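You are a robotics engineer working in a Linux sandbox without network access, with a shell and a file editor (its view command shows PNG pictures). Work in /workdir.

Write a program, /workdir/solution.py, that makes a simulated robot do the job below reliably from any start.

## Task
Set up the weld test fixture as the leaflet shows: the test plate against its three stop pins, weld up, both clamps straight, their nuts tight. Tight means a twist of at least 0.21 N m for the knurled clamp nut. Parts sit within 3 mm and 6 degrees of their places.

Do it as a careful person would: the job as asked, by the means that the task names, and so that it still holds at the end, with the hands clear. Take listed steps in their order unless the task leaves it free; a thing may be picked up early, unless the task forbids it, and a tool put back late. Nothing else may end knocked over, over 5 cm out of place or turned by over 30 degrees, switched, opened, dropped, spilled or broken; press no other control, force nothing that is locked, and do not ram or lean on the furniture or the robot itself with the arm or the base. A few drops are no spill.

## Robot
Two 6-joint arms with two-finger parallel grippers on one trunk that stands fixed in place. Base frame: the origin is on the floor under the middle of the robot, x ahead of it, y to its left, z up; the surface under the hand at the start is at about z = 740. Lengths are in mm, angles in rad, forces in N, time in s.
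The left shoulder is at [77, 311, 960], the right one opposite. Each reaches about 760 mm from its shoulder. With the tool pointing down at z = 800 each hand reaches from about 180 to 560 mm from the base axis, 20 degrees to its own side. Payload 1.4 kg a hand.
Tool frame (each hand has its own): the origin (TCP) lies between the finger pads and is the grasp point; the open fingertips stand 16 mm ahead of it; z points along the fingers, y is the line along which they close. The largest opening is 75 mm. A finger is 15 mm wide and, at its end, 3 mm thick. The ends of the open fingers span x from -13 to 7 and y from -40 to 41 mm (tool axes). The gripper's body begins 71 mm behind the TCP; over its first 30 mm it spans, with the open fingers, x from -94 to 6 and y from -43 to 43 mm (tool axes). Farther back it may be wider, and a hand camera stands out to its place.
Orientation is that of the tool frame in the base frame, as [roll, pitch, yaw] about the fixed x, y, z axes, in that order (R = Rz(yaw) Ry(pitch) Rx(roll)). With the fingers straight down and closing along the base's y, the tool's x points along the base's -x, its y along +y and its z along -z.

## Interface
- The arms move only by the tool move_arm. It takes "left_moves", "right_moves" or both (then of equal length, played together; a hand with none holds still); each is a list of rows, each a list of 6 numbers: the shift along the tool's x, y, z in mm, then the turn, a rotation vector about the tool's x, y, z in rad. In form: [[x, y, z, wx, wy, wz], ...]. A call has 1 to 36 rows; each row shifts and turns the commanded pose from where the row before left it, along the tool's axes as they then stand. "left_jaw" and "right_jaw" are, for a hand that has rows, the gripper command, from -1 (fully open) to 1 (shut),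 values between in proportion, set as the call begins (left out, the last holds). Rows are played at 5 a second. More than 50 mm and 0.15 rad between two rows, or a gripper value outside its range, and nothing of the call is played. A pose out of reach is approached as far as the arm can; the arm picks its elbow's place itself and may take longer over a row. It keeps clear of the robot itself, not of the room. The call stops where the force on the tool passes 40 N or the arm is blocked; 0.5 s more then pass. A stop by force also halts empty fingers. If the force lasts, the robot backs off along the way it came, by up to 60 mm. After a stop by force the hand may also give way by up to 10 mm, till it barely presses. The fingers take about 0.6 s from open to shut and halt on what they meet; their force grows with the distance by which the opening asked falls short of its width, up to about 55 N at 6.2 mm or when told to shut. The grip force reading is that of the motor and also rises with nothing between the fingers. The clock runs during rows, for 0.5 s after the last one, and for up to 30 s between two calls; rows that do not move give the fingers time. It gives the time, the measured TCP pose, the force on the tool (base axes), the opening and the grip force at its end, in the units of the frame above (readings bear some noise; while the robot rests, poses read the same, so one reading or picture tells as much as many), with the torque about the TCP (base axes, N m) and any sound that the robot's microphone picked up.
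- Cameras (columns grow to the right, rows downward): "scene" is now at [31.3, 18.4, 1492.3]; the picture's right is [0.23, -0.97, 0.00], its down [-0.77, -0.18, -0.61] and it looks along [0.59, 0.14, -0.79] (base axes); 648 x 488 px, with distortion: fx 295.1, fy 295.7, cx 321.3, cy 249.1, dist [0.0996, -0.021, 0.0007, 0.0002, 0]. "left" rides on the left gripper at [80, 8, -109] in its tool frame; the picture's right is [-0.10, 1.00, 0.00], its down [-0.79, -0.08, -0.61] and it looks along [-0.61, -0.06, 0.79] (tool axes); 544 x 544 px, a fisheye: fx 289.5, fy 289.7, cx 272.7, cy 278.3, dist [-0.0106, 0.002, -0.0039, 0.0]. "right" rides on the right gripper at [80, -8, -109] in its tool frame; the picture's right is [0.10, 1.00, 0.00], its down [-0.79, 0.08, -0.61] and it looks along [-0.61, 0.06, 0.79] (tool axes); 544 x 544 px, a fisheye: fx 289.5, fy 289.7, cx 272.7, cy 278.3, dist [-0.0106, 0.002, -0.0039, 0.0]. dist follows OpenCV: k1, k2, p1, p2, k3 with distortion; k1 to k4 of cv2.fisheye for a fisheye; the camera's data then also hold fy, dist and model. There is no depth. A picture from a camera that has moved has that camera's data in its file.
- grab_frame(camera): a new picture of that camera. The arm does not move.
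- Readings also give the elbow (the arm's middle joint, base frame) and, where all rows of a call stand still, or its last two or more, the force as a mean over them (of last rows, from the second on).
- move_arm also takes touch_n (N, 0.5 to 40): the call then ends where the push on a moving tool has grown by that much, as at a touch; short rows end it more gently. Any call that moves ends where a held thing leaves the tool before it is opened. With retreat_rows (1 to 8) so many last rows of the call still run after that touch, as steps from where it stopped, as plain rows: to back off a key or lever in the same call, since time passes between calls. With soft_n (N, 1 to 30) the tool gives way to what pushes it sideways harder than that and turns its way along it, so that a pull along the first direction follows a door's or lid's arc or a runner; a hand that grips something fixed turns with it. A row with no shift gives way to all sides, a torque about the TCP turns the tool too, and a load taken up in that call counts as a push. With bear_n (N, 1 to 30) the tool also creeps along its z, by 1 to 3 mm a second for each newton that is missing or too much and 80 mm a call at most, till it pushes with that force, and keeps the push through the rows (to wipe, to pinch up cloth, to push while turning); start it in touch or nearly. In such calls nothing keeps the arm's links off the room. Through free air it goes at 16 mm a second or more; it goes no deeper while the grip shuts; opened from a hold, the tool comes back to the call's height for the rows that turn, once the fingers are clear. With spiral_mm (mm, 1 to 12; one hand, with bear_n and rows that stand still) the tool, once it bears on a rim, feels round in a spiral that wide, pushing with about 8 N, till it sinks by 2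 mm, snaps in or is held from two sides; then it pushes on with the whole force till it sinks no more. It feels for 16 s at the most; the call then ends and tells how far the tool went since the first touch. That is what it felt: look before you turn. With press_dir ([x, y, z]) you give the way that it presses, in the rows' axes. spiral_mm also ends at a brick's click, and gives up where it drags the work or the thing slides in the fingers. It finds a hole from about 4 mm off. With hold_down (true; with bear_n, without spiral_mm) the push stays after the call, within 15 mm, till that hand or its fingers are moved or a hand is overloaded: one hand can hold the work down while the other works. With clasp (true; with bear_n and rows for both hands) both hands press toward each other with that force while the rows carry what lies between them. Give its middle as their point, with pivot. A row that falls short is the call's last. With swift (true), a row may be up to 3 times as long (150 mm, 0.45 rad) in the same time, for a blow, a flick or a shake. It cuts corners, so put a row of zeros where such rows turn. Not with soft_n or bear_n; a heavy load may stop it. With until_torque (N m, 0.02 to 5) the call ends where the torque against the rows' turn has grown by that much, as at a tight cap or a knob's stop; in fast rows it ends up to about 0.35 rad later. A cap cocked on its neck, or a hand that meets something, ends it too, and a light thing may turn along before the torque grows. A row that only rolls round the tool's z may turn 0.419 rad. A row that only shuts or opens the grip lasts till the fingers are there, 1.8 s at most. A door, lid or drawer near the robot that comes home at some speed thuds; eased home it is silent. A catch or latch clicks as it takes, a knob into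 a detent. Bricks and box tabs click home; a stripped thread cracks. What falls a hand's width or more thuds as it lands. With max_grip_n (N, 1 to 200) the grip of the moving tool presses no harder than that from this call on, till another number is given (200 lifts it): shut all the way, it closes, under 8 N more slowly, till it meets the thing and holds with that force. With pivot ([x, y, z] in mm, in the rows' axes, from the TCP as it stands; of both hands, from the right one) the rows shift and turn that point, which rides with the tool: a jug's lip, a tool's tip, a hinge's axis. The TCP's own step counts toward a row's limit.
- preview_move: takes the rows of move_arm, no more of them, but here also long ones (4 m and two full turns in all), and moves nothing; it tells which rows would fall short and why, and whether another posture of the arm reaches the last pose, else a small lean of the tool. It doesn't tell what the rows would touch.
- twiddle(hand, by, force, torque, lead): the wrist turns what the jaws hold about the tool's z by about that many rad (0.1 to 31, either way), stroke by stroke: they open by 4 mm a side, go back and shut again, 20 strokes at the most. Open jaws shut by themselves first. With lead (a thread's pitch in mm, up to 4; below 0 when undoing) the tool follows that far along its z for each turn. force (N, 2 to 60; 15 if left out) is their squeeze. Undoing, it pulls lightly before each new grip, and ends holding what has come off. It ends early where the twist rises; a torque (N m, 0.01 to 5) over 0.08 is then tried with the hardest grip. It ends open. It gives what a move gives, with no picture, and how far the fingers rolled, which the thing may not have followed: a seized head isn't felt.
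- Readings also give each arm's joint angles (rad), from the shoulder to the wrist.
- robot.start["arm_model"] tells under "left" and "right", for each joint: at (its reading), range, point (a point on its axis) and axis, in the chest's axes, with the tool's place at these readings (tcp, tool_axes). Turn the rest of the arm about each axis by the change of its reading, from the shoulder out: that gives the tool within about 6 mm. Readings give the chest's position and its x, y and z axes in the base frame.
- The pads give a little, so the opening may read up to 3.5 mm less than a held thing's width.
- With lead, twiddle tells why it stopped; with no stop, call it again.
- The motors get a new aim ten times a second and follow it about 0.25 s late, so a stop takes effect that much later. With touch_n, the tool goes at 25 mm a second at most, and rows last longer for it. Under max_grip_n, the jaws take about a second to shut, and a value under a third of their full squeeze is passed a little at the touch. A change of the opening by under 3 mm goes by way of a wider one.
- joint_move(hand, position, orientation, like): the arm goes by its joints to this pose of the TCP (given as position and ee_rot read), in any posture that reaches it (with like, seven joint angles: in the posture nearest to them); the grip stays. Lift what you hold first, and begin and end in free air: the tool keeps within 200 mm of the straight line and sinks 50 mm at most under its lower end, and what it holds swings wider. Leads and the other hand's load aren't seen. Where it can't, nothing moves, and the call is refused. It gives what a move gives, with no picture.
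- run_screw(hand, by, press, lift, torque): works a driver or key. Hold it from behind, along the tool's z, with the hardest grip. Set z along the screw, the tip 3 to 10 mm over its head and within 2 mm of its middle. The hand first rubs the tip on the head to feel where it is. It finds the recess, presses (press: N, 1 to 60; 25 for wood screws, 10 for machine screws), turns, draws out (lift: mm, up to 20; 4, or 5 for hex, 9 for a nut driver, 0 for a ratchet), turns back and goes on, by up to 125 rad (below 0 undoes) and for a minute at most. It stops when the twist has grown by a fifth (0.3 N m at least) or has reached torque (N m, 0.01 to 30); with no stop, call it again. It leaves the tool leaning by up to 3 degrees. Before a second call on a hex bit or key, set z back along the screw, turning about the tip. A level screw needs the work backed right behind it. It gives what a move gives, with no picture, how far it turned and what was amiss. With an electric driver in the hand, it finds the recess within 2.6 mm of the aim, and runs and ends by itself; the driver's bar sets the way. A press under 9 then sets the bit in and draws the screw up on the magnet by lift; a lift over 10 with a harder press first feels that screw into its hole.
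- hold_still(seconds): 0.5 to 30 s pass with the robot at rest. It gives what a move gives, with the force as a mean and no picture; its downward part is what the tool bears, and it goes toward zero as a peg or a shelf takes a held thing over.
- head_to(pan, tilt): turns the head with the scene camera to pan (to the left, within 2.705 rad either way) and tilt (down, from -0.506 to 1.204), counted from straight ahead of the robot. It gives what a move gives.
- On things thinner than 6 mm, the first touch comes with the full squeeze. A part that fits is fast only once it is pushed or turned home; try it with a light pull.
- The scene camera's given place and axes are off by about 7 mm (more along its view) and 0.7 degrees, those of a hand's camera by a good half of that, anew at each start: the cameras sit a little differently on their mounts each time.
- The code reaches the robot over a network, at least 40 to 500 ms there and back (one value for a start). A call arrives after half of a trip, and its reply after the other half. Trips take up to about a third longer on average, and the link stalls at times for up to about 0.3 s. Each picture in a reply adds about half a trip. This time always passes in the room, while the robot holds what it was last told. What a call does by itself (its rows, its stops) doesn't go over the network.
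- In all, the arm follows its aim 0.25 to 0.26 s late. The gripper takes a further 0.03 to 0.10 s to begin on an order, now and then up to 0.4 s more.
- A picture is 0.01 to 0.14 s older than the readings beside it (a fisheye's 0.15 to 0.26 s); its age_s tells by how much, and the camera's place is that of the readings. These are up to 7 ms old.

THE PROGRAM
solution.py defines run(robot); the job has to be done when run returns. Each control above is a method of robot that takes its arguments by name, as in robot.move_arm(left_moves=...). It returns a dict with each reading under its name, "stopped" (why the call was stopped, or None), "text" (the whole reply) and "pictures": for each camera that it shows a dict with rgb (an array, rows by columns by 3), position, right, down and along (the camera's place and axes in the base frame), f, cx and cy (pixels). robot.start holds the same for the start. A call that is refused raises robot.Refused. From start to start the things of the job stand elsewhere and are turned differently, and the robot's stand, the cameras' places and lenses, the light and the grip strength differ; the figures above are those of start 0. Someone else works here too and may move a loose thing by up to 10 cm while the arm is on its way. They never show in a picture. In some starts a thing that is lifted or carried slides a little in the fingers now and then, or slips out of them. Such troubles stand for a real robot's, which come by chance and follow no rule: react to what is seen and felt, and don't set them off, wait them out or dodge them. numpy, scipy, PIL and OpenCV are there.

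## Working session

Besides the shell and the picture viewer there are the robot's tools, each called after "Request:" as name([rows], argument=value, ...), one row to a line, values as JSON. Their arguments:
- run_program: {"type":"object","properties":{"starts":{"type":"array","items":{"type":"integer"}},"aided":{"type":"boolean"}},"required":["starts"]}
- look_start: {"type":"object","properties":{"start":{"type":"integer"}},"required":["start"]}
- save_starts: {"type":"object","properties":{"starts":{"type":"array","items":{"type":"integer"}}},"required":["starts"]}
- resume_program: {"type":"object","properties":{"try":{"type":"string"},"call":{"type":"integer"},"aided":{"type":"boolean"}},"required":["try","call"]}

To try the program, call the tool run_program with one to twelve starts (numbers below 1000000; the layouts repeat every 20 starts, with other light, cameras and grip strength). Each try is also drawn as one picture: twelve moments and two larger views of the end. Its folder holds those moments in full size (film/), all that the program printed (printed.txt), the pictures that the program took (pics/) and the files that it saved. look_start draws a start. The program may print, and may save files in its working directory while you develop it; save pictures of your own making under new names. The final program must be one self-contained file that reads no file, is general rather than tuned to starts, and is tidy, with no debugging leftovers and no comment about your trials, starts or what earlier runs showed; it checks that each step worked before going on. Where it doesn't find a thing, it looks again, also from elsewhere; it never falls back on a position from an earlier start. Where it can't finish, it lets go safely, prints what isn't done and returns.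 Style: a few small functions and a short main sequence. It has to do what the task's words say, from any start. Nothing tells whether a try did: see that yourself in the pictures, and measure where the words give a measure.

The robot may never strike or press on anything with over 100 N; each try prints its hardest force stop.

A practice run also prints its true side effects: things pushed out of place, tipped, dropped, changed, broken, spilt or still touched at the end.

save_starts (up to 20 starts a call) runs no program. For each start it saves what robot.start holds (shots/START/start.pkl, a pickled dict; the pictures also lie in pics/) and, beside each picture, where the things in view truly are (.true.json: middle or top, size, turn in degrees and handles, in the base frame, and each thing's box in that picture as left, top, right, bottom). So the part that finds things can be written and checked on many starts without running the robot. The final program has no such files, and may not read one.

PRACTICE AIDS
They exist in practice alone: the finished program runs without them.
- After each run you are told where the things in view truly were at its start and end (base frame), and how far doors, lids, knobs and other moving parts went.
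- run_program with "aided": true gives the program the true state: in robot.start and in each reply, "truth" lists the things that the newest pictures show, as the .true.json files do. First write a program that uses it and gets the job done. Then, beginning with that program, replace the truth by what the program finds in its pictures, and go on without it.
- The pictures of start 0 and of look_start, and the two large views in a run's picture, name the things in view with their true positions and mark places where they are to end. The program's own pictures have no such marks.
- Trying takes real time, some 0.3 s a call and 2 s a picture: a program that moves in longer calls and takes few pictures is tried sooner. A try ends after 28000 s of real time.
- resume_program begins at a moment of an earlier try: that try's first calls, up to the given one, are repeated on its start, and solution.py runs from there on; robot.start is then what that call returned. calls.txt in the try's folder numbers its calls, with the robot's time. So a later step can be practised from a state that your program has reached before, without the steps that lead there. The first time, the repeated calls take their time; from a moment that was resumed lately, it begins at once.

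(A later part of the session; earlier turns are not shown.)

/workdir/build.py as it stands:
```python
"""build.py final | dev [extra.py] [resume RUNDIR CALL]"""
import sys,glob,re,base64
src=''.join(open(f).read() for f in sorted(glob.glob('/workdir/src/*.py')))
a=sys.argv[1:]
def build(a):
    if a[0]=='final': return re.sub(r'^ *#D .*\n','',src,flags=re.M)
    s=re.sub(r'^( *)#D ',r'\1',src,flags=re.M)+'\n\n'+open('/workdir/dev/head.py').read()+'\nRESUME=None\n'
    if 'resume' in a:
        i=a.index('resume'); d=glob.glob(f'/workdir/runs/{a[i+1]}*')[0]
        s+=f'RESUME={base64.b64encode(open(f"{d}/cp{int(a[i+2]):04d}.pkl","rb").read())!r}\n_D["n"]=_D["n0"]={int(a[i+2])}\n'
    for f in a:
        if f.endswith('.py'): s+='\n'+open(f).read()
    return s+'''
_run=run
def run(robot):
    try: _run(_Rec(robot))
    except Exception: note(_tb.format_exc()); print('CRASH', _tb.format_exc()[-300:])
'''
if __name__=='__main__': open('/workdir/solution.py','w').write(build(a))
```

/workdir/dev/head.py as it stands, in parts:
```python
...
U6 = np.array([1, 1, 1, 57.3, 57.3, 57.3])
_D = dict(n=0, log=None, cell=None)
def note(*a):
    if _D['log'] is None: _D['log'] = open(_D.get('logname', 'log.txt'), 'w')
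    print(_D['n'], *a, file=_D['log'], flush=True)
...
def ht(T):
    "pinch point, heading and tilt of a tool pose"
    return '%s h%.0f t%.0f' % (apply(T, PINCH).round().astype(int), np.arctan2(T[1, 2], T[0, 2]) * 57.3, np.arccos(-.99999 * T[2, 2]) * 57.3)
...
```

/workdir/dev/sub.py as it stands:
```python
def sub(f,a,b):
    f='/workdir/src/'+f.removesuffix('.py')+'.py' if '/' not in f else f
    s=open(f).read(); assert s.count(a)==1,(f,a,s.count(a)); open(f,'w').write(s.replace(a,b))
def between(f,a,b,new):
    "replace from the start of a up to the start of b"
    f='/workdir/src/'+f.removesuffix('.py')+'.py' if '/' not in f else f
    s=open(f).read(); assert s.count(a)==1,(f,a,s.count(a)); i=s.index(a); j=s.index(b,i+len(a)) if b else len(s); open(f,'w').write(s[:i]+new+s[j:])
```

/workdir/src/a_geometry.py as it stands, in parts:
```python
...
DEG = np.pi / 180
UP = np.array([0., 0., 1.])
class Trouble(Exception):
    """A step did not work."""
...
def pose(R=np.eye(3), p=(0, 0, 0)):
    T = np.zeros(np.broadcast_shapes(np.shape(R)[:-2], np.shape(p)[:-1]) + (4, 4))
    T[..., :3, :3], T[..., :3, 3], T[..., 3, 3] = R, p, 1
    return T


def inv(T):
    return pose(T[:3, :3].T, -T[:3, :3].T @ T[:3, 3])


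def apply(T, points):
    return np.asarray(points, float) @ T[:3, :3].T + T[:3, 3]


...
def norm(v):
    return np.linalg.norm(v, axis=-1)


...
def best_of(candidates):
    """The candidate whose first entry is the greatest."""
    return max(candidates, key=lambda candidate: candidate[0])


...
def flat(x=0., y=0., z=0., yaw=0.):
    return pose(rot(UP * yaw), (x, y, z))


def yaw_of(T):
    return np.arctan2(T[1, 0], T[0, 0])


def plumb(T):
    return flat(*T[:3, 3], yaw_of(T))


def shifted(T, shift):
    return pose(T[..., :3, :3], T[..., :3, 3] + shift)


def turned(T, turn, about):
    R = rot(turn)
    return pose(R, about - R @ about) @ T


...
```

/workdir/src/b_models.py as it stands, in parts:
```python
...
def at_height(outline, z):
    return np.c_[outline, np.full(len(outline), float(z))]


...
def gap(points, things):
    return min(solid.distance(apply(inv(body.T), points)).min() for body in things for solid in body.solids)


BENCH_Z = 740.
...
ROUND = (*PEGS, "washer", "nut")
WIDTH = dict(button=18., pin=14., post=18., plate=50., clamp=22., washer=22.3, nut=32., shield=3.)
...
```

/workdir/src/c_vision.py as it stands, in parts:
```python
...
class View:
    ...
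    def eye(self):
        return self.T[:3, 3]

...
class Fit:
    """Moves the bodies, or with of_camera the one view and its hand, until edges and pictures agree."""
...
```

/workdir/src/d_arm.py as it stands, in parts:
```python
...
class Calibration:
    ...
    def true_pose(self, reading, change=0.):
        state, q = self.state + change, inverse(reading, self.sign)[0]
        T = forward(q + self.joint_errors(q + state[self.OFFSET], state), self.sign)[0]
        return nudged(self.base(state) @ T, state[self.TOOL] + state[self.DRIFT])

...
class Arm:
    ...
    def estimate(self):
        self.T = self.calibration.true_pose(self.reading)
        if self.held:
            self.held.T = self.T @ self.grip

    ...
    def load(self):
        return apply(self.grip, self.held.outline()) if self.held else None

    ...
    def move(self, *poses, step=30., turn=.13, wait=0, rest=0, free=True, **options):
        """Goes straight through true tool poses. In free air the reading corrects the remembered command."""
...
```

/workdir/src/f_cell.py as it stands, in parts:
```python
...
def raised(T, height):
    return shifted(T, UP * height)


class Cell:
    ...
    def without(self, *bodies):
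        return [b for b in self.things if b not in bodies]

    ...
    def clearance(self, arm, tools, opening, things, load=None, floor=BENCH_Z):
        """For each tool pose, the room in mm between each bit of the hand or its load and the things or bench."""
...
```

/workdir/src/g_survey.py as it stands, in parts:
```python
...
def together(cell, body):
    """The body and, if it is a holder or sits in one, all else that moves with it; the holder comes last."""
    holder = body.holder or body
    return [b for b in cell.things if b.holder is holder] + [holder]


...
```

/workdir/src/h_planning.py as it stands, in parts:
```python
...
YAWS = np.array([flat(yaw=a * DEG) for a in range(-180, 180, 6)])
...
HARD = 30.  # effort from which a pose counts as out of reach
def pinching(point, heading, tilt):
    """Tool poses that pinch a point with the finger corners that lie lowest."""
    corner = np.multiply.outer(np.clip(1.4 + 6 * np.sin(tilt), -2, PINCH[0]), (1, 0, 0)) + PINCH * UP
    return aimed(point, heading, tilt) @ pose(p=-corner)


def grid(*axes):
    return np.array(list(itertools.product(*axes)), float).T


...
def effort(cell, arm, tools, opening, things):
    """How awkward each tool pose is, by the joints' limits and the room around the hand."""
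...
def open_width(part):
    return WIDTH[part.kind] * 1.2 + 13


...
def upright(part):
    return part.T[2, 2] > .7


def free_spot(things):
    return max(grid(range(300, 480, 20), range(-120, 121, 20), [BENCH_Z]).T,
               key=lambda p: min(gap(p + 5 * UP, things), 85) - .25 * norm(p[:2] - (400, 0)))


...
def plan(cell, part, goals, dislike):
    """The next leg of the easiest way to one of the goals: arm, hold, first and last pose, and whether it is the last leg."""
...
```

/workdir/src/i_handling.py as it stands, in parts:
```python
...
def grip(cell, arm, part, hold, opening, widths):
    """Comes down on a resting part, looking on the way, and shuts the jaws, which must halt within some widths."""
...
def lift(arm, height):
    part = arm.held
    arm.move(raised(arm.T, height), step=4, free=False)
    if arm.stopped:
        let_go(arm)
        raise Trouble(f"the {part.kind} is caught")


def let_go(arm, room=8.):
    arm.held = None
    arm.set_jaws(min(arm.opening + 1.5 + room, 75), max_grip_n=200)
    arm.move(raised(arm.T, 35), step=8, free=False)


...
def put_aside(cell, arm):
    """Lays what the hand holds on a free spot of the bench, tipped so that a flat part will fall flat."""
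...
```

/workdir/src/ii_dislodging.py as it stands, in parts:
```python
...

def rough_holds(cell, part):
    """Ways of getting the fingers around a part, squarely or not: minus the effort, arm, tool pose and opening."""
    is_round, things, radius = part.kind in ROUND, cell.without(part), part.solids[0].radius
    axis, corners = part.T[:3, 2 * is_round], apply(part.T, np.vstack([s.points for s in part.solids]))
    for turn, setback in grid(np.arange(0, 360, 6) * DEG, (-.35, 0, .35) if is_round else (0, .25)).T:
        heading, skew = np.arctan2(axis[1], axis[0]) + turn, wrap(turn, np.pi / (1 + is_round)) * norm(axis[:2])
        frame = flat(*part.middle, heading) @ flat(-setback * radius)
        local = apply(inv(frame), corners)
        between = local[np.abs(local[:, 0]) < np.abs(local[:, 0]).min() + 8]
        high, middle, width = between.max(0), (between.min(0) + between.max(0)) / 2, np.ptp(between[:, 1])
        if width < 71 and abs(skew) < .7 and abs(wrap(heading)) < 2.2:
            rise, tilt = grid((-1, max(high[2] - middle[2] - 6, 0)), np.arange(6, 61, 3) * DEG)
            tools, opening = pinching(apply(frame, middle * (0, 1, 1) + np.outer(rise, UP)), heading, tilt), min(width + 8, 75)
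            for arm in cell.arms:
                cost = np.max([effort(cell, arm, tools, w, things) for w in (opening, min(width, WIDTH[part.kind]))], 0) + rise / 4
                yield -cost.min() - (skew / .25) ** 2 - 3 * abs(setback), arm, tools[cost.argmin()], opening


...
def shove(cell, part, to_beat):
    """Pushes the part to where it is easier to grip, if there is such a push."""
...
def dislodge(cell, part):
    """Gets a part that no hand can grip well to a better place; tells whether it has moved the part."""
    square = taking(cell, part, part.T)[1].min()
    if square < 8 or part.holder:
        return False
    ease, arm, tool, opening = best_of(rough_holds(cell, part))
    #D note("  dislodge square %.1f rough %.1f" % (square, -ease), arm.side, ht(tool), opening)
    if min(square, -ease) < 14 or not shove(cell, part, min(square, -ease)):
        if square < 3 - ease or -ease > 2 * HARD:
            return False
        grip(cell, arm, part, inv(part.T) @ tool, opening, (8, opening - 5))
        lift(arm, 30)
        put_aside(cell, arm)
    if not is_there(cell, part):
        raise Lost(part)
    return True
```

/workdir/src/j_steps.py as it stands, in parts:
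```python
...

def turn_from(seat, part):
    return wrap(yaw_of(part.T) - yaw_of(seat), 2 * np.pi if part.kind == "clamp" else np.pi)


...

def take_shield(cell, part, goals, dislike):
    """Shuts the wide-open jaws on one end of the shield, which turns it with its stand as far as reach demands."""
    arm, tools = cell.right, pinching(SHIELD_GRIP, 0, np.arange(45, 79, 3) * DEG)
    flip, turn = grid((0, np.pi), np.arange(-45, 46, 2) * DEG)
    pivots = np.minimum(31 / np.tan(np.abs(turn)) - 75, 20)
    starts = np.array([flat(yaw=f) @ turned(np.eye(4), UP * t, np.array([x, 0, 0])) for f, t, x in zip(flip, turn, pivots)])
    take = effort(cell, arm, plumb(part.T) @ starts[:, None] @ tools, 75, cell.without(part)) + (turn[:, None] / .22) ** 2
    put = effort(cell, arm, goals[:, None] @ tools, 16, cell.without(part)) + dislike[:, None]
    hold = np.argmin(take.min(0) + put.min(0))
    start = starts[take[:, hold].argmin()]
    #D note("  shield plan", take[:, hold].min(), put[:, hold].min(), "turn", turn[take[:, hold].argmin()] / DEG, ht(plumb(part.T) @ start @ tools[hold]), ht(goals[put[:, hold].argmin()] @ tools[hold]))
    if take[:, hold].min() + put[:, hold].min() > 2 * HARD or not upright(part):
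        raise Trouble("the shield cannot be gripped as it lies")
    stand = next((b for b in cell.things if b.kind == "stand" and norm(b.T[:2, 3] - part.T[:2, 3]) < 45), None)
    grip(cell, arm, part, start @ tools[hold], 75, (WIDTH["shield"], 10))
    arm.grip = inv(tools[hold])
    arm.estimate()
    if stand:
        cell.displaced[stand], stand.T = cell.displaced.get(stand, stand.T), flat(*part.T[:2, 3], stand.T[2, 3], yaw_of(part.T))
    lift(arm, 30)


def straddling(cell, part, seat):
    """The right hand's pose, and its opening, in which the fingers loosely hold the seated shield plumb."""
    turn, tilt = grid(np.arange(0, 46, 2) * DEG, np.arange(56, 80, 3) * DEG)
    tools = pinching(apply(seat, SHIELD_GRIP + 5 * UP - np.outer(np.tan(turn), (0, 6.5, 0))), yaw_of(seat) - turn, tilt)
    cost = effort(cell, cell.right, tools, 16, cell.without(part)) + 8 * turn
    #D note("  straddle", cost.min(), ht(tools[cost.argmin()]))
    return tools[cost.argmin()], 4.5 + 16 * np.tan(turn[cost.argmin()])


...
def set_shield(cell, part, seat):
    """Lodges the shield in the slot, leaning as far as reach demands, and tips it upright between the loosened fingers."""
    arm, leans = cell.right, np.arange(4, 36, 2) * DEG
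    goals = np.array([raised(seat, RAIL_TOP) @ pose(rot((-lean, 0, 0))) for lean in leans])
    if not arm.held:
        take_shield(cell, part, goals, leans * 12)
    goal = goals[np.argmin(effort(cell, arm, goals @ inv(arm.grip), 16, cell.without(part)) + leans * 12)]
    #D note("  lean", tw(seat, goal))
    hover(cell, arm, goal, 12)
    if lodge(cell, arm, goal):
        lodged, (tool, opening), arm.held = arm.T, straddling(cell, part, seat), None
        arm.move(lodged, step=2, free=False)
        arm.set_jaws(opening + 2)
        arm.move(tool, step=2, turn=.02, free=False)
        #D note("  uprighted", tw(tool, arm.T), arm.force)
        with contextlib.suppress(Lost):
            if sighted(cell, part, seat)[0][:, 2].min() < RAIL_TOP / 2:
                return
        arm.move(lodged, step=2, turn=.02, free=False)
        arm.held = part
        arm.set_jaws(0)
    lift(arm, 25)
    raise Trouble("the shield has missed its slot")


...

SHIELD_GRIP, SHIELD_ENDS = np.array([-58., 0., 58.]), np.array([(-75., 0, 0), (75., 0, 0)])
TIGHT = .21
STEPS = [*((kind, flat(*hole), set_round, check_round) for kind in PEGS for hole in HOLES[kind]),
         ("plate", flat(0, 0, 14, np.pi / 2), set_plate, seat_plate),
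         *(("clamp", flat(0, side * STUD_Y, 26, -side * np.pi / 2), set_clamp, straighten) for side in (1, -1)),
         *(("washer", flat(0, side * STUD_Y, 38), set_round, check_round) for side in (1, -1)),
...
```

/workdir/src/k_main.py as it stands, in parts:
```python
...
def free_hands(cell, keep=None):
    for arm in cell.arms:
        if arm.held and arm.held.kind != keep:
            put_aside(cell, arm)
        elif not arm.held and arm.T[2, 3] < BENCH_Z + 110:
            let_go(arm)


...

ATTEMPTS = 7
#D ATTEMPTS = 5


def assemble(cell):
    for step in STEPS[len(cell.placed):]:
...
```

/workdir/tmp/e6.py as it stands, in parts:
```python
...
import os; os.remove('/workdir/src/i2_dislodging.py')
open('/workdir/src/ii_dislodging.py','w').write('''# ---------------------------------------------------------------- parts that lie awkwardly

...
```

View /workdir/tmp/a.png

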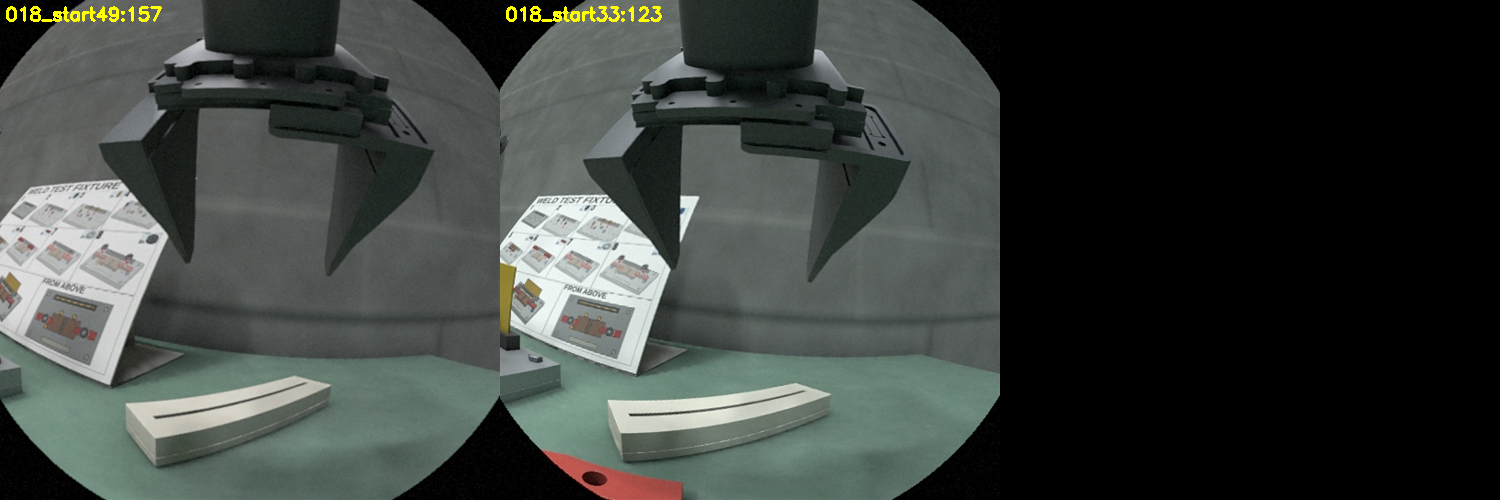

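```bash
cd /workdir && export OMP_NUM_THREADS=1 OPENBLAS_NUM_THREADS=1 && python3 - <<'E'
import sys,re; sys.path.insert(0,'dev')
from sub import *
s=open('src/j_steps.py').read()
i=s.index('def take_shield'); j=s.index('def straddling'); k=s.index('SHIELD_GRIP, SHIELD_ENDS ='); l=s.index('TIGHT = .21')
head='''# ---------------------------------------------------------------- the shield and its stand

SHIELD_GRIP, SHIELD_ENDS = np.array([-58., 0., 58.]), np.array([(-75., 0, 0), (75., 0, 0)])
SHIELD_HOLDS = pinching(SHIELD_GRIP, 0, np.arange(45, 79, 3) * DEG)


def grip_shield(cell, part, onward=0.):
    """Shuts the wide-open jaws on one end of the shield, which turns it as far as reach demands; gives its stand."""
    arm, (flip, turn) = cell.right, grid((0, np.pi), np.arange(-45, 46, 2) * DEG)
    pivots = np.minimum(31 / np.tan(np.abs(turn)) - 75, 20)
    starts = np.array([flat(yaw=f) @ turned(np.eye(4), UP * t, np.array([x, 0, 0])) for f, t, x in zip(flip, turn, pivots)])
    cost = effort(cell, arm, plumb(part.T) @ starts[:, None] @ SHIELD_HOLDS, 75, cell.without(part))
    cost += (turn[:, None] / .22) ** 2 + onward
    start, hold = np.unravel_index(cost.argmin(), cost.shape)
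    #D note("  shield plan %.1f turn %.0f" % (cost.min(), turn[start] / DEG), ht(plumb(part.T) @ starts[start] @ SHIELD_HOLDS[hold]))
    if cost.min() > 2 * HARD or not upright(part):
        raise Trouble("the shield cannot be gripped as it lies")
    stand = next((b for b in cell.things if b.kind == "stand" and norm(b.T[:2, 3] - part.T[:2, 3]) < 45), None)
    grip(cell, arm, part, starts[start] @ SHIELD_HOLDS[hold], 75, (WIDTH["shield"], 10))
    arm.grip = inv(SHIELD_HOLDS[hold])
    arm.estimate()
    if stand:
        cell.displaced.setdefault(stand, stand.T)
        stand.T = flat(*part.T[:2, 3], stand.T[2, 3], yaw_of(part.T))
    return stand


def drag_stand(cell, stand, liking):
    """Slides the stand by the gripped shield, by the best-liked shift that room and reach allow."""
    arm, things = cell.right, cell.without(stand, cell.right.held)
    rim = at_height(apply(stand.T, stand.solids[0].points)[:, :2], BENCH_Z + 4)

    def merit(shift):
        room = gap(np.vstack(np.linspace(rim, rim + shift, 7)[1:]), things)
        return liking(shift) + 5 * min(room, 8) - min(effort(cell, arm, shifted(arm.T, shift), 10, things), 99)

    shift = max(grid(range(-120, 121, 10), range(-120, 121, 15), [0]).T, key=merit)
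    arm.move(shifted(arm.T, shift), step=5, free=False)
    #D note("  DRAG", shift, arm.held.T[:2, 3] - stand.T[:2, 3], arm.force)
    stand.T = flat(*arm.held.T[:2, 3], stand.T[2, 3], yaw_of(arm.held.T))


def make_room(cell, part, to_beat):
    """Slides the shield aside with its stand, if that bars the way to the part."""
    for shield in (b for b in cell.things if b.kind == "shield" and b.holder):
        pair = together(cell, shield)
        ease, arm, tool, opening = best_of(rough_holds(cell, part, cell.without(part, *pair)))
        if 5 - ease < to_beat:
            drag_stand(cell, grip_shield(cell, shield), lambda shift: -norm(shift) / 15 + min(
                cell.clearance(arm, shifted(tool, -shift)[None], opening, pair, floor=0).min(), 12))
            let_go(cell.right, 20)
            shield.T, shield.holder = raised(pair[-1].T, -14), pair[-1]
            return True
    return False


def take_shield(cell, part, onward):
    """Lifts the shield out, leaving the stand where the push that turns it back will bring it home."""
    stand = grip_shield(cell, part, onward)
    if stand:
        home = cell.displaced[stand]
        way = home[:3, 3] - stand.T[:3, 3] - (35 * abs(turn_from(home, stand)), 0, 0)
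        drag_stand(cell, stand, lambda shift: -max(norm(shift - way), 12) / 3 - norm(shift) / 20)
    lift(cell.right, 30)


'''
open('src/j_steps.py','w').write(s[:i].replace('''def turn_from(seat, part):''','''TIGHT = .21


def turn_from(seat, part):'''))
open('src/jj_shield.py','w').write(head+s[j:k])
steps=s[l:].replace('TIGHT = .21\n','')
m=open('src/k_main.py').read()
m=m.replace('''ATTEMPTS = 7
#D ATTEMPTS = 5


''','''# ---------------------------------------------------------------- the job

ATTEMPTS = 7
#D ATTEMPTS = 5
'''+steps)
open('src/k_main.py','w').write(m)
sub('jj_shield','''        take_shield(cell, part, goals, leans * 12)
''','''        take_shield(cell, part, np.min(effort(cell, arm, goals @ SHIELD_HOLDS[:, None], 16, cell.without(part)) + leans * 12, 1))
''')
sub('ii_dislodging','def rough_holds(cell, part):','def rough_holds(cell, part, things):')
sub('ii_dislodging','is_round, things, radius = part.kind in ROUND, cell.without(part), part.solids[0].radius','is_round, radius = part.kind in ROUND, part.solids[0].radius')
sub('ii_dislodging','best_of(rough_holds(cell, part))','best_of(rough_holds(cell, part, cell.without(part)))')
sub('ii_dislodging','''    if min(square, -ease) < 14 or not shove(cell, part, min(square, -ease)):''','''    least = min(square, -ease)
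    if least > 6 and make_room(cell, part, least):
        return True
    if least < 14 or not shove(cell, part, least):''')
E
tail -45 src/k_main.py | head -20; ./lg 011_start14 0 9999 | grep -B12 -A12 -m1 "refit plate 0.3" | cut -c1-150
```

```text
            print(f"Trying again: {trouble}.")
            #D note("TROUBLE", trouble, [f.name for f in _tb.extract_tb(trouble.__traceback__)])
    raise Trouble(f"the {kind} could not be set")


# ---------------------------------------------------------------- the job

ATTEMPTS = 7
#D ATTEMPTS = 5
STEPS = [*((kind, flat(*hole), set_round, check_round) for kind in PEGS for hole in HOLES[kind]),
         ("plate", flat(0, 0, 14, np.pi / 2), set_plate, seat_plate),
         *(("clamp", flat(0, side * STUD_Y, 26, -side * np.pi / 2), set_clamp, straighten) for side in (1, -1)),
         *(("washer", flat(0, side * STUD_Y, 38), set_round, check_round) for side in (1, -1)),
         *(("nut", flat(0, side * STUD_Y, 46), set_round, tighten) for side in (1, -1)),
         ("shield", flat(SLOT_X, 0, 0, np.pi / 2), set_shield, seat_shield)]


def assemble(cell):
    for step in STEPS[len(cell.placed):]:
        do_step(cell, *step)
487   refit plate 0.82/104 [ 2.3  0.3 -0.5  0.   0.  -0.2] [631.8 217.4 739.5]
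490   refit plate 0.74/81 [ 6.1  1.1  0.3  0.   0.  -0. ] [637.9 218.5 739.9]
494   at grasp [ 3.7  0.2  1.3  0.1 -1.1  0.1] [-3.5  0.   0.5]
495   closed [ 3.9  0.3  1.   0.2 -1.2 -0.2] [ 6.4 -0.7 -0.1] 49.7
496   plate goal [ -4.5  -6.1   1.4  -9.4  -0.1 179.8]
499 INJECT plate 18 24 [600.4, 85.8, 838.7] 0.0
499 STOPPED injected
508   find plate [('0.27', array([621., 135.])), ('0.26', array([597., 137.]))]
516   pin down plate 0.57 [598.6 136.1 765.4] [-0.9 34.5 93.8]
516   FOUND [598.6 134.  759.7] [-0.9 34.5 93.8]
516   drag 4.483882448428255 [0 0 4] h18 t42
521   refit plate 0.70/121 [ 7.6 -1.4  0.1 -0.5  0.   0. ] [606.2 132.6 759.8]
524   refit plate 0.38/53 [-1.  -1.4  0.4 -0.8 -0.6  0.4] [605.2 131.2 760.2]
524 TROUBLE the plate is not where it was ['do_step', 'set_plate', 'bring', 'drag_nearer', 'grip']
534   find plate []
538   find plate [('0.62', array([613., 141.]))]
546   pin down plate 0.57 [599.  136.  765.2] [-1.  34.8 93.8]
546   FOUND [599.1 133.9 759.6] [-1.  34.8 93.8]
546   drag 4.667242668221138 [0 0 4] h18 t42
551   refit plate 0.77/133 [ 7.8 -0.3  1.2 -1.4  0.1 -0.2] [606.9 133.6 760.8]
554   refit plate 0.39/50 [-3.2 -1.9 -0.4  0.2 -0.6  1. ] [603.7 131.7 760.4]
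554 TROUBLE the plate is not where it was ['do_step', 'set_plate', 'bring', 'drag_nearer', 'grip']
564   find plate []
568   find plate [('0.62', array([613., 141.]))]
576   pin down plate 0.57 [598.9 136.  765.2] [-0.8 34.8 93.8]
```

```bash
cd /workdir && export OMP_NUM_THREADS=1 OPENBLAS_NUM_THREADS=1 && python3 - <<'E'
import sys,re; sys.path.insert(0,'dev')
from sub import *
between('i_handling','    lean = .03 * (last.kind == "shield"','def measure','''    askew = abs(last.T[2, 2]) < .99999
    lean, enough = .03 * (askew or last.kind == "shield"), .36 if askew and last.kind != "shield" else .45
    fit = Fit(views, bodies, cell.things, np.array([spread, spread, rise, lean, lean, turn]), frame=pose(p=last.T[:3, 3]))
    #D note("  refit", last.kind, "%.2f/%d" % (fit.share, fit.count), fit.change * U6, last.T[:3, 3])
    if fit.share < enough:
        for body, T in zip(bodies, before):
            body.T = T
    return fit.share * (fit.share >= enough)


''')
E
cat > dev/shield_only.py <<'E'
STEPS = STEPS[-1:]
_assemble, _lodge = assemble, lodge
def assemble(cell):
    _D['variant'] = int(abs(cell.robot.start['left_position'][0]) * 10) % 3
    for part in [b for b in cell.things if b.kind in ("nut", "washer")]:
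        try:
            if dislodge(cell, part):
                arm, hold, part.T, end, last = plan(cell, part, shifted(YAWS, free_spot(cell.without(part))), 0.)
                grip(cell, arm, part, hold, open_width(part), [WIDTH[part.kind]]); lift(arm, 18); put_aside(cell, arm)
        except Trouble as t: note("TROUBLE", t); free_hands(cell)
    _assemble(cell)
def lodge(cell, arm, goal):
    ok, v = _lodge(cell, arm, goal), _D.pop('variant', None)
    if ok and v is not None:
        note("VARIANT", v)
        T = arm.calibration.true_pose(arm.command); c = arm.held.T[:3, 3]; up = goal[2, 3] - c[2]
        arm.move(shifted(T, (4, 0, up + 12)), step=3, free=False)
        N = shifted(turned(T, np.array([(2.2, -2.2, 0)[v] * DEG, 0, 0]), c), ((0, 0, 7)[v], (7, -3, 2)[v], up + (-2, -2, 1)[v]))
        arm.move(shifted(N, (4, 0, 12)), shifted(N, (4, 0, 1)), N, step=2, free=False)
    return ok
E
python3 build.py dev dev/shield_only.py; python3 - <<'E'
import pickle,glob
for d in sorted(glob.glob('/workdir/runs/01[28]_*')):
    r=pickle.load(open(d+'/replies.pkl','rb'))[2]; print(d[-7:],int(abs(r['left_position'][0])*10)%3,end='; ')
E
```

```text
start24 0; start25 1; start28 2; start30 1; start31 2; start32 1; start34 1; start35 1; start36 1; start37 0; start38 1; start43 2; start20 2; start25 1; start26 0; start33 1; start35 1; start36 1; start37 0; start39 0; start41 2; start42 0; start44 1; start49 2; 
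```

Request:
run_program(starts=[38,58,49,39,26,35])

```text
start 38: the program ran to its end; ended at 357 s after 226 calls; force stops 0; side effects: none; picture: runs/019_start38/film.png
truly, at the start (base frame, mm): rest button middle [372.0, 297.0, 763.0], turned -68.0 degrees; rest button middle [387.0, 258.0, 763.0], turned -68.0 degrees; rest button middle [403.0, 219.0, 763.0], turned -68.0 degrees; stop pin middle [419.0, 180.0, 767.0], turned -68.0 degrees; stop pin middle [418.0, 316.0, 767.0], turned -68.0 degrees; stop pin middle [434.0, 277.0, 767.0], turned -68.0 degrees; heel post middle [450.0, 238.0, 769.0], turned -68.0 degrees; heel post middle [465.0, 199.0, 769.0], turned -68.0 degrees; welded test plate middle [583.0, 313.0, 747.0], turned -60.0 degrees; strap clamp middle [449.0, -194.0, 746.0], turned -72.0 degrees; thick washer middle [503.0, -335.0, 744.0], turned -127.0 degrees; strap clamp middle [540.0, -220.0, 746.0], turned -76.0 degrees; thick washer middle [549.0, -317.0, 744.0], turned -97.0 degrees; spark shield middle [620.0, -247.0, 785.0], turned -93.0 degrees; knurled clamp nut middle [438.0, -410.0, 750.0], turned 38.0 degrees; knurled clamp nut middle [687.0, -245.0, 750.0], turned -35.0 degrees
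truly, at the end (base frame, mm): rest button middle [372.0, 297.0, 763.0], turned -68.0 degrees; rest button middle [387.0, 258.0, 763.0], turned -68.0 degrees; rest button middle [403.0, 219.0, 763.0], turned -68.0 degrees; stop pin middle [419.0, 180.0, 767.0], turned -68.0 degrees; stop pin middle [418.0, 316.0, 767.0], turned -68.0 degrees; stop pin middle [434.0, 277.0, 767.0], turned -68.0 degrees; heel post middle [450.0, 238.0, 769.0], turned -68.0 degrees; heel post middle [465.0, 199.0, 769.0], turned -68.0 degrees; welded test plate middle [583.0, 313.0, 747.0], turned -60.0 degrees; strap clamp middle [449.0, -194.0, 746.0], turned -72.0 degrees; thick washer middle [503.0, -335.0, 744.0], turned -127.0 degrees; strap clamp middle [540.0, -220.0, 746.0], turned -76.0 degrees; thick washer middle [549.0, -317.0, 744.0], turned -97.0 degrees; spark shield middle [635.0, 1.0, 799.0], turned -90.0 degrees; knurled clamp nut middle [438.0, -410.0, 750.0], turned 38.0 degrees; knurled clamp nut middle [692.0, -246.0, 750.0], turned -34.0 degrees
Trying again: the shield has missed its slot.
The fixture is set up.

start 58: the program ran to its end; ended at 143 s after 80 calls; force stops 0; side effects: none; picture: runs/019_start58/film.png
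truly, at the start (base frame, mm): rest button middle [372.0, 297.0, 763.0], turned -68.0 degrees; rest button middle [387.0, 258.0, 763.0], turned -68.0 degrees; rest button middle [403.0, 219.0, 763.0], turned -68.0 degrees; stop pin middle [419.0, 180.0, 767.0], turned -68.0 degrees; stop pin middle [418.0, 316.0, 767.0], turned -68.0 degrees; stop pin middle [434.0, 277.0, 767.0], turned -68.0 degrees; heel post middle [450.0, 238.0, 769.0], turned -68.0 degrees; heel post middle [465.0, 199.0, 769.0], turned -68.0 degrees; welded test plate middle [583.0, 313.0, 747.0], turned -60.0 degrees; strap clamp middle [449.0, -194.0, 746.0], turned -72.0 degrees; thick washer middle [503.0, -335.0, 744.0], turned -127.0 degrees; strap clamp middle [540.0, -220.0, 746.0], turned -76.0 degrees; thick washer middle [549.0, -317.0, 744.0], turned -97.0 degrees; spark shield middle [620.0, -247.0, 785.0], turned -93.0 degrees; knurled clamp nut middle [438.0, -410.0, 750.0], turned 38.0 degrees; pin rack middle [419.0, 248.0, 751.0], turned -68.0 degrees
truly, at the end (base frame, mm): rest button middle [372.0, 297.0, 763.0], turned -68.0 degrees; rest button middle [387.0, 258.0, 763.0], turned -68.0 degrees; rest button middle [403.0, 219.0, 763.0], turned -68.0 degrees; stop pin middle [419.0, 180.0, 767.0], turned -68.0 degrees; stop pin middle [418.0, 316.0, 767.0], turned -68.0 degrees; stop pin middle [434.0, 277.0, 767.0], turned -68.0 degrees; heel post middle [450.0, 238.0, 769.0], turned -68.0 degrees; heel post middle [465.0, 199.0, 769.0], turned -68.0 degrees; welded test plate middle [583.0, 313.0, 747.0], turned -60.0 degrees; strap clamp middle [449.0, -194.0, 746.0], turned -72.0 degrees; thick washer middle [503.0, -335.0, 744.0], turned -127.0 degrees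; strap clamp middle [540.0, -220.0, 746.0], turned -76.0 degrees; thick washer middle [549.0, -317.0, 744.0], turned -97.0 degrees; spark shield middle [620.0, -247.0, 785.0], turned -93.0 degrees; knurled clamp nut middle [438.0, -410.0, 750.0], turned 38.0 degrees; knurled clamp nut middle [687.0, -245.0, 750.0], turned -35.0 degrees
Stopped: not found: nut. Not done: shield

start 49: the program ran to its end; ended at 300 s after 141 calls; force stops 0; side effects: none; picture: runs/019_start49/film.png
truly, at the start (base frame, mm): rest button middle [488.0, 262.0, 763.0], turned -109.0 degrees; rest button middle [475.0, 222.0, 763.0], turned -109.0 degrees; rest button middle [461.0, 183.0, 763.0], turned -109.0 degrees; stop pin middle [447.0, 143.0, 767.0], turned -109.0 degrees; stop pin middle [536.0, 246.0, 767.0], turned -109.0 degrees; stop pin middle [522.0, 206.0, 767.0], turned -109.0 degrees; heel post middle [508.0, 166.0, 769.0], turned -109.0 degrees; heel post middle [494.0, 127.0, 769.0], turned -109.0 degrees; welded test plate middle [649.0, 284.0, 747.0], turned -74.0 degrees; strap clamp middle [441.0, -153.0, 746.0], turned -95.0 degrees; thick washer middle [621.0, -205.0, 744.0], turned -109.0 degrees; strap clamp middle [490.0, -216.0, 746.0], turned -83.0 degrees; thick washer middle [621.0, -282.0, 744.0], turned -113.0 degrees; spark shield middle [737.0, -300.0, 785.0], turned -84.0 degrees; knurled clamp nut middle [479.0, -321.0, 750.0], turned -18.0 degrees; knurled clamp nut middle [555.0, -353.0, 750.0], turned -1.0 degrees
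truly, at the end (base frame, mm): rest button middle [488.0, 262.0, 763.0], turned -109.0 degrees; rest button middle [475.0, 222.0, 763.0], turned -109.0 degrees; rest button middle [461.0, 183.0, 763.0], turned -109.0 degrees; stop pin middle [447.0, 143.0, 767.0], turned -109.0 degrees; stop pin middle [536.0, 246.0, 767.0], turned -109.0 degrees; stop pin middle [522.0, 206.0, 767.0], turned -109.0 degrees; heel post middle [508.0, 166.0, 769.0], turned -109.0 degrees; heel post middle [494.0, 127.0, 769.0], turned -109.0 degrees; welded test plate middle [649.0, 284.0, 747.0], turned -74.0 degrees; strap clamp middle [441.0, -153.0, 746.0], turned -95.0 degrees; thick washer middle [621.0, -205.0, 744.0], turned -109.0 degrees; strap clamp middle [490.0, -216.0, 746.0], turned -83.0 degrees; thick washer middle [621.0, -282.0, 744.0], turned -113.0 degrees; spark shield middle [686.0, -1.0, 799.0], turned 90.0 degrees; knurled clamp nut middle [479.0, -321.0, 750.0], turned -18.0 degrees; knurled clamp nut middle [555.0, -353.0, 750.0], turned -1.0 degrees
The fixture is set up.

start 39: the program ran to its end; ended at 396 s after 200 calls; force stops 0; side effects: none; picture: runs/019_start39/film.png
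truly, at the start (base frame, mm): rest button middle [472.0, 342.0, 763.0], turned -109.0 degrees; rest button middle [458.0, 302.0, 763.0], turned -109.0 degrees; rest button middle [445.0, 263.0, 763.0], turned -109.0 degrees; stop pin middle [431.0, 223.0, 767.0], turned -109.0 degrees; stop pin middle [519.0, 326.0, 767.0], turned -109.0 degrees; stop pin middle [506.0, 286.0, 767.0], turned -109.0 degrees; heel post middle [492.0, 246.0, 769.0], turned -109.0 degrees; heel post middle [478.0, 207.0, 769.0], turned -109.0 degrees; welded test plate middle [699.0, 274.0, 747.0], turned -79.0 degrees; strap clamp middle [542.0, -166.0, 746.0], turned -77.0 degrees; thick washer middle [479.0, -197.0, 744.0], turned -78.0 degrees; strap clamp middle [601.0, -183.0, 746.0], turned -90.0 degrees; thick washer middle [599.0, -289.0, 744.0], turned -116.0 degrees; spark shield middle [700.0, -267.0, 785.0], turned -85.0 degrees; knurled clamp nut middle [412.0, -264.0, 750.0], turned -10.0 degrees; knurled clamp nut middle [487.0, -278.0, 750.0], turned 16.0 degrees
truly, at the end (base frame, mm): rest button middle [472.0, 342.0, 763.0], turned -109.0 degrees; rest button middle [458.0, 302.0, 763.0], turned -109.0 degrees; rest button middle [445.0, 263.0, 763.0], turned -109.0 degrees; stop pin middle [431.0, 223.0, 767.0], turned -109.0 degrees; stop pin middle [519.0, 326.0, 767.0], turned -109.0 degrees; stop pin middle [506.0, 286.0, 767.0], turned -109.0 degrees; heel post middle [492.0, 246.0, 769.0], turned -109.0 degrees; heel post middle [478.0, 207.0, 769.0], turned -109.0 degrees; welded test plate middle [699.0, 274.0, 747.0], turned -79.0 degrees; strap clamp middle [542.0, -166.0, 746.0], turned -77.0 degrees; thick washer middle [479.0, -197.0, 744.0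], turned -78.0 degrees; strap clamp middle [601.0, -183.0, 746.0], turned -90.0 degrees; thick washer middle [599.0, -289.0, 744.0], turned -116.0 degrees; spark shield middle [684.0, 49.0, 799.0], turned 90.0 degrees; knurled clamp nut middle [412.0, -264.0, 750.0], turned -10.0 degrees; knurled clamp nut middle [487.0, -278.0, 750.0], turned 16.0 degrees
Trying again: the shield has missed its slot.
The fixture is set up.

start 26: the program ran to its end; ended at 362 s after 205 calls; force stops 0; side effects: none; picture: runs/019_start26/film.png
truly, at the start (base frame, mm): rest button middle [435.0, 316.0, 763.0], turned -56.0 degrees; rest button middle [459.0, 281.0, 763.0], turned -56.0 degrees; rest button middle [482.0, 246.0, 763.0], turned -56.0 degrees; stop pin middle [506.0, 211.0, 767.0], turned -56.0 degrees; stop pin middle [477.0, 344.0, 767.0], turned -56.0 degrees; stop pin middle [500.0, 309.0, 767.0], turned -56.0 degrees; heel post middle [524.0, 274.0, 769.0], turned -56.0 degrees; heel post middle [547.0, 239.0, 769.0], turned -56.0 degrees; welded test plate middle [652.0, 212.0, 747.0], turned -103.0 degrees; strap clamp middle [370.0, -103.0, 746.0], turned -75.0 degrees; thick washer middle [386.0, -213.0, 744.0], turned -63.0 degrees; strap clamp middle [455.0, -145.0, 746.0], turned -93.0 degrees; thick washer middle [471.0, -258.0, 744.0], turned -66.0 degrees; spark shield middle [651.0, -303.0, 785.0], turned -90.0 degrees; knurled clamp nut middle [628.0, -424.0, 750.0], turned 1.0 degrees; knurled clamp nut middle [524.0, -238.0, 750.0], turned 25.0 degrees
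truly, at the end (base frame, mm): rest button middle [435.0, 316.0, 763.0], turned -56.0 degrees; rest button middle [459.0, 281.0, 763.0], turned -56.0 degrees; rest button middle [482.0, 246.0, 763.0], turned -56.0 degrees; stop pin middle [506.0, 211.0, 767.0], turned -56.0 degrees; stop pin middle [477.0, 344.0, 767.0], turned -56.0 degrees; stop pin middle [500.0, 309.0, 767.0], turned -56.0 degrees; heel post middle [524.0, 274.0, 769.0], turned -56.0 degrees; heel post middle [547.0, 239.0, 769.0], turned -56.0 degrees; welded test plate middle [652.0, 212.0, 747.0], turned -103.0 degrees; strap clamp middle [370.0, -103.0, 746.0], turned -75.0 degrees; thick washer middle [386.0, -213.0, 744.0], turned -63.0 degrees; strap clamp middle [455.0, -145.0, 746.0], turned -93.0 degrees; thick washer middle [471.0, -258.0, 744.0], turned -66.0 degrees; spark shield middle [636.0, -1.0, 799.0], turned -90.0 degrees; knurled clamp nut middle [628.0, -424.0, 750.0], turned 1.0 degrees; knurled clamp nut middle [524.0, -238.0, 750.0], turned 25.0 degrees
Trying again: the shield has missed its slot.
The fixture is set up.

start 35: the program ran to its end; ended at 377 s after 209 calls; force stops 0; side effects: none; picture: runs/019_start35/film.png
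truly, at the start (base frame, mm): rest button middle [402.0, 319.0, 763.0], turned -75.0 degrees; rest button middle [412.0, 278.0, 763.0], turned -75.0 degrees; rest button middle [423.0, 237.0, 763.0], turned -75.0 degrees; stop pin middle [434.0, 197.0, 767.0], turned -75.0 degrees; stop pin middle [450.0, 331.0, 767.0], turned -75.0 degrees; stop pin middle [461.0, 291.0, 767.0], turned -75.0 degrees; heel post middle [471.0, 250.0, 769.0], turned -75.0 degrees; heel post middle [482.0, 209.0, 769.0], turned -75.0 degrees; welded test plate middle [640.0, 220.0, 747.0], turned -88.0 degrees; strap clamp middle [445.0, -108.0, 746.0], turned -108.0 degrees; thick washer middle [389.0, -210.0, 744.0], turned -113.0 degrees; strap clamp middle [450.0, -211.0, 746.0], turned -89.0 degrees; thick washer middle [540.0, -263.0, 744.0], turned -118.0 degrees; spark shield middle [689.0, -261.0, 785.0], turned -86.0 degrees; knurled clamp nut middle [432.0, -331.0, 750.0], turned 8.0 degrees; knurled clamp nut middle [580.0, -406.0, 750.0], turned -4.0 degrees
truly, at the end (base frame, mm): rest button middle [402.0, 319.0, 763.0], turned -75.0 degrees; rest button middle [412.0, 278.0, 763.0], turned -75.0 degrees; rest button middle [423.0, 237.0, 763.0], turned -75.0 degrees; stop pin middle [434.0, 197.0, 767.0], turned -75.0 degrees; stop pin middle [450.0, 331.0, 767.0], turned -75.0 degrees; stop pin middle [461.0, 291.0, 767.0], turned -75.0 degrees; heel post middle [471.0, 250.0, 769.0], turned -75.0 degrees; heel post middle [482.0, 209.0, 769.0], turned -75.0 degrees; welded test plate middle [640.0, 220.0, 747.0], turned -88.0 degrees; strap clamp middle [445.0, -108.0, 746.0], turned -108.0 degrees; thick washer middle [389.0, -210.0, 744.0], turned -113.0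 degrees; strap clamp middle [450.0, -211.0, 746.0], turned -89.0 degrees; thick washer middle [540.0, -263.0, 744.0], turned -118.0 degrees; spark shield middle [634.0, -1.0, 799.0], turned -90.0 degrees; knurled clamp nut middle [432.0, -331.0, 750.0], turned 8.0 degrees; knurled clamp nut middle [580.0, -406.0, 750.0], turned -4.0 degrees
Trying again: the shield has missed its slot.
The fixture is set up.
```

```bash
cd /workdir; for r in runs/019_*; do echo "== ${r:9}"; grep -h -E "TROUBLE|SOUND|STOPPED|dislodge|shove|  push |VARIANT|DRAG|slid|STAND|shield plan| ends|Error" $r/log.txt | cut -c1-110 | sed -e 's/np.float64//g' -e 's/\([0-9]\.[0-9]\)[0-9]*/\1/g' -e 's/  */ /g' | awk '/ ends/{n++; if(n>4)next} {print}'; echo "   ends x$(grep -c ' ends' $r/log.txt)" $(grep RESULT $r/log.txt); done
```

```text
== start26
55 shield plan 10.8 turn -29 [ 635 -360 806] h62 t72
67 DRAG [-20. 0. 0.] [-14.4 -1.6] [ 8.3 -3.6 0.8]
100 VARIANT 0
108 ends [-69.6 1.3 8.9 80.4 -1.1 9.3] [-0.1 5.4 9.1 0.2 5.7 -0.9]
111 TROUBLE the shield has missed its slot ['do_step', 'set_shield']
147 ends [-75.6 -1.2 -2. 74.4 -0.6 -1.8] [ 0.9 -0.6 -1.9 0.1 -3.7 0.2]
149 ends [-75.8 -0.3 -2. 74.2 0. -2. ] [ 0.2 -0.8 -2. 0. -3. 0.1]
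153 ends [-75.6 -0.3 -2.4 74.4 0.1 -2.3] [ 0.1 -0.6 -2.3 0. -0.9 0.1]
185 STAND [ -7.8 -11.8 0. 0. 0. 150.5]
185 push stand right 42.0 mm cost 1.5 [-10 2 -5] h-7 t45
204 STAND [ 13.7 -16.2 -0. 0. 0. 166.6]
   ends x9 181 RESULT shield [ 0.7 -0.9 -1.3 -0.6 -0.5 0.1]
== start35
55 shield plan 10.8 turn -31 [ 684 -321 806] h63 t75
65 DRAG [-30. 0. 0.] [-25.6 -1.7] [10.4 -4.4 0.5]
98 VARIANT 1
106 ends [-74.7 1.7 10.3 75.2 -1.3 7. ] [-0.2 0.3 8.6 -1.2 3.9 -1.2]
109 TROUBLE the shield has missed its slot ['do_step', 'set_shield']
146 ends [-68.9 2.6 -2.9 80.5 2.5 10.1] [-2.6 5.8 3.6 4.9 2.4 0. ]
148 ends [-68.7 4.3 -3. 80.7 -2.4 7.9] [-1. 6. 2.5 4.2 4.2 -2.4]
149 slid [ 0.1 -10. -0. ] [-0.3 -7.3 -1.1 0.4 -1.7 0.4] 3.2 [ 6.8 2.9 -0.5]
153 ends [-75.7 -0.4 -2.6 74.3 -0.6 -2.9] [ 0.5 -0.7 -2.7 -0.1 -3.5 -0.1]
190 STAND [-14.3 -9.5 0. -0. 0. 148.3]
190 push stand right 46.5 mm cost 1.5 [-9 2 -5] h-10 t45
206 STAND [ 9.2 -14.5 0. -0. 0. 167.3]
   ends x10 184 RESULT shield [-0.3 -0.9 -3.2 -0.3 -1.3 -0.7]
== start38
56 dislodge square 63.8 rough 12.8 right [ 679 -234 754] h2 t33 40.5
56 shield plan 3.1 turn -15 [ 599 -291 806] h73 t48
66 DRAG [-20. 15. 0.] [-7.2 9.3] [ 6.3 -4. -0.1]
75 TROUBLE the nut is not where it was
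77 shield plan 5.3 turn -7 [ 590 -272 805] h66 t69
88 DRAG [30. 15. 0.] [26.2 14.9] [-9.3 2.8 1.6]
124 VARIANT 1
132 ends [-72.8 -0.8 12.9 77.2 2.4 13.1] [-0.8 2.2 13. 0. 1.6 1.2]
135 TROUBLE the shield has missed its slot ['do_step', 'set_shield']
173 ends [-73.9 -0.1 -1.9 76.1 -0.6 -1.9] [ 0.3 1.1 -1.9 -0. 0.2 -0.2]
175 ends [-73.9 -0.3 -2. 76.1 -0.6 -1.9] [ 0.4 1.1 -1.9 0.1 0.1 -0.2]
180 ends [-73.9 -0.1 -2.4 76.1 -3.2 -3.6] [ 1.7 1.1 -3. -0.5 -4.5 -1.2]
207 STAND [ 19. 11.5 1.5 0. 0. 157. ]
207 push stand right 28.9 mm cost 1.2 [-10 2 -5] h-6 t45
225 STAND [ 34.2 5.9 1.5 0. 0. 169.3]
   ends x8 203 RESULT shield [-0.7 0.8 -1.9 -0.1 -0.2 -0.1]
== start39
54 shield plan 12.4 turn 27 [ 694 -217 806] h-55 t75
66 DRAG [-20. -15. 0.] [-13.3 -9.7] [7.4 3.2 0. ]
92 TROUBLE the shield has missed its slot ['do_step', 'set_shield']
131 ends [-75.4 -0. -1.9 74.6 0.1 -1. ] [-0. -0.4 -1.4 0.3 -0.2 0.1]
133 ends [-75.8 0.1 -1.3 74.2 0.1 -1.5] [-0.1 -0.8 -1.4 -0.1 -0.3 -0. ]
138 ends [-75.8 0.1 -1.8 74.2 -0.3 -2.1] [ 0.1 -0.8 -2. -0. -5. -0.1]
148 ends [-75.7 0.2 -1.7 74.3 -0. -1.5] [-0.1 -0.7 -1.6 0.1 -1.3 -0.1]
180 STAND [-12.2 -3.2 0. -0. -0. 27.5]
180 push stand right 37.9 mm cost 2.9 [-8 -5 -5] h35 t45
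199 STAND [ 7.7 5.8 0. -0. -0. 11.1]
   ends x9 176 RESULT shield [-0.2 -0.9 -1.9 -0.2 -3.6 -0.1]
== start49
54 shield plan 18.1 turn 41 [ 734 -242 806] h-43 t66
64 DRAG [-40. -15. 0.] [-34.5 -9.2] [ 7.5 2.6 -0.6]
101 VARIANT 2
109 ends [-76. -0.4 -1.8 74. -0.5 -2.2] [ 0.4 -1. -2. -0.1 -0.9 -0. ]
111 ends [-76.1 -0.1 -1.6 73.9 0.2 -1.8] [-0.1 -1.1 -1.7 -0.1 -0.5 0.1]
116 ends [-76.9 0.4 0.6 73.1 0.2 -2.7] [-0.3 -1.9 -1. -1.2 0.4 -0.1]
120 STAND [-8.4 1.2 -0. 0. 0. 41.4]
120 push stand right 65.8 mm cost 2.8 [-10 -3 -5] h10 t45
138 STAND [22.1 24.7 0. 0. -0. 15. ]
   ends x3 116 RESULT shield [-0.3 -1.9 -1. -1.2 0.4 -0.1]
== start58
   ends x0
```

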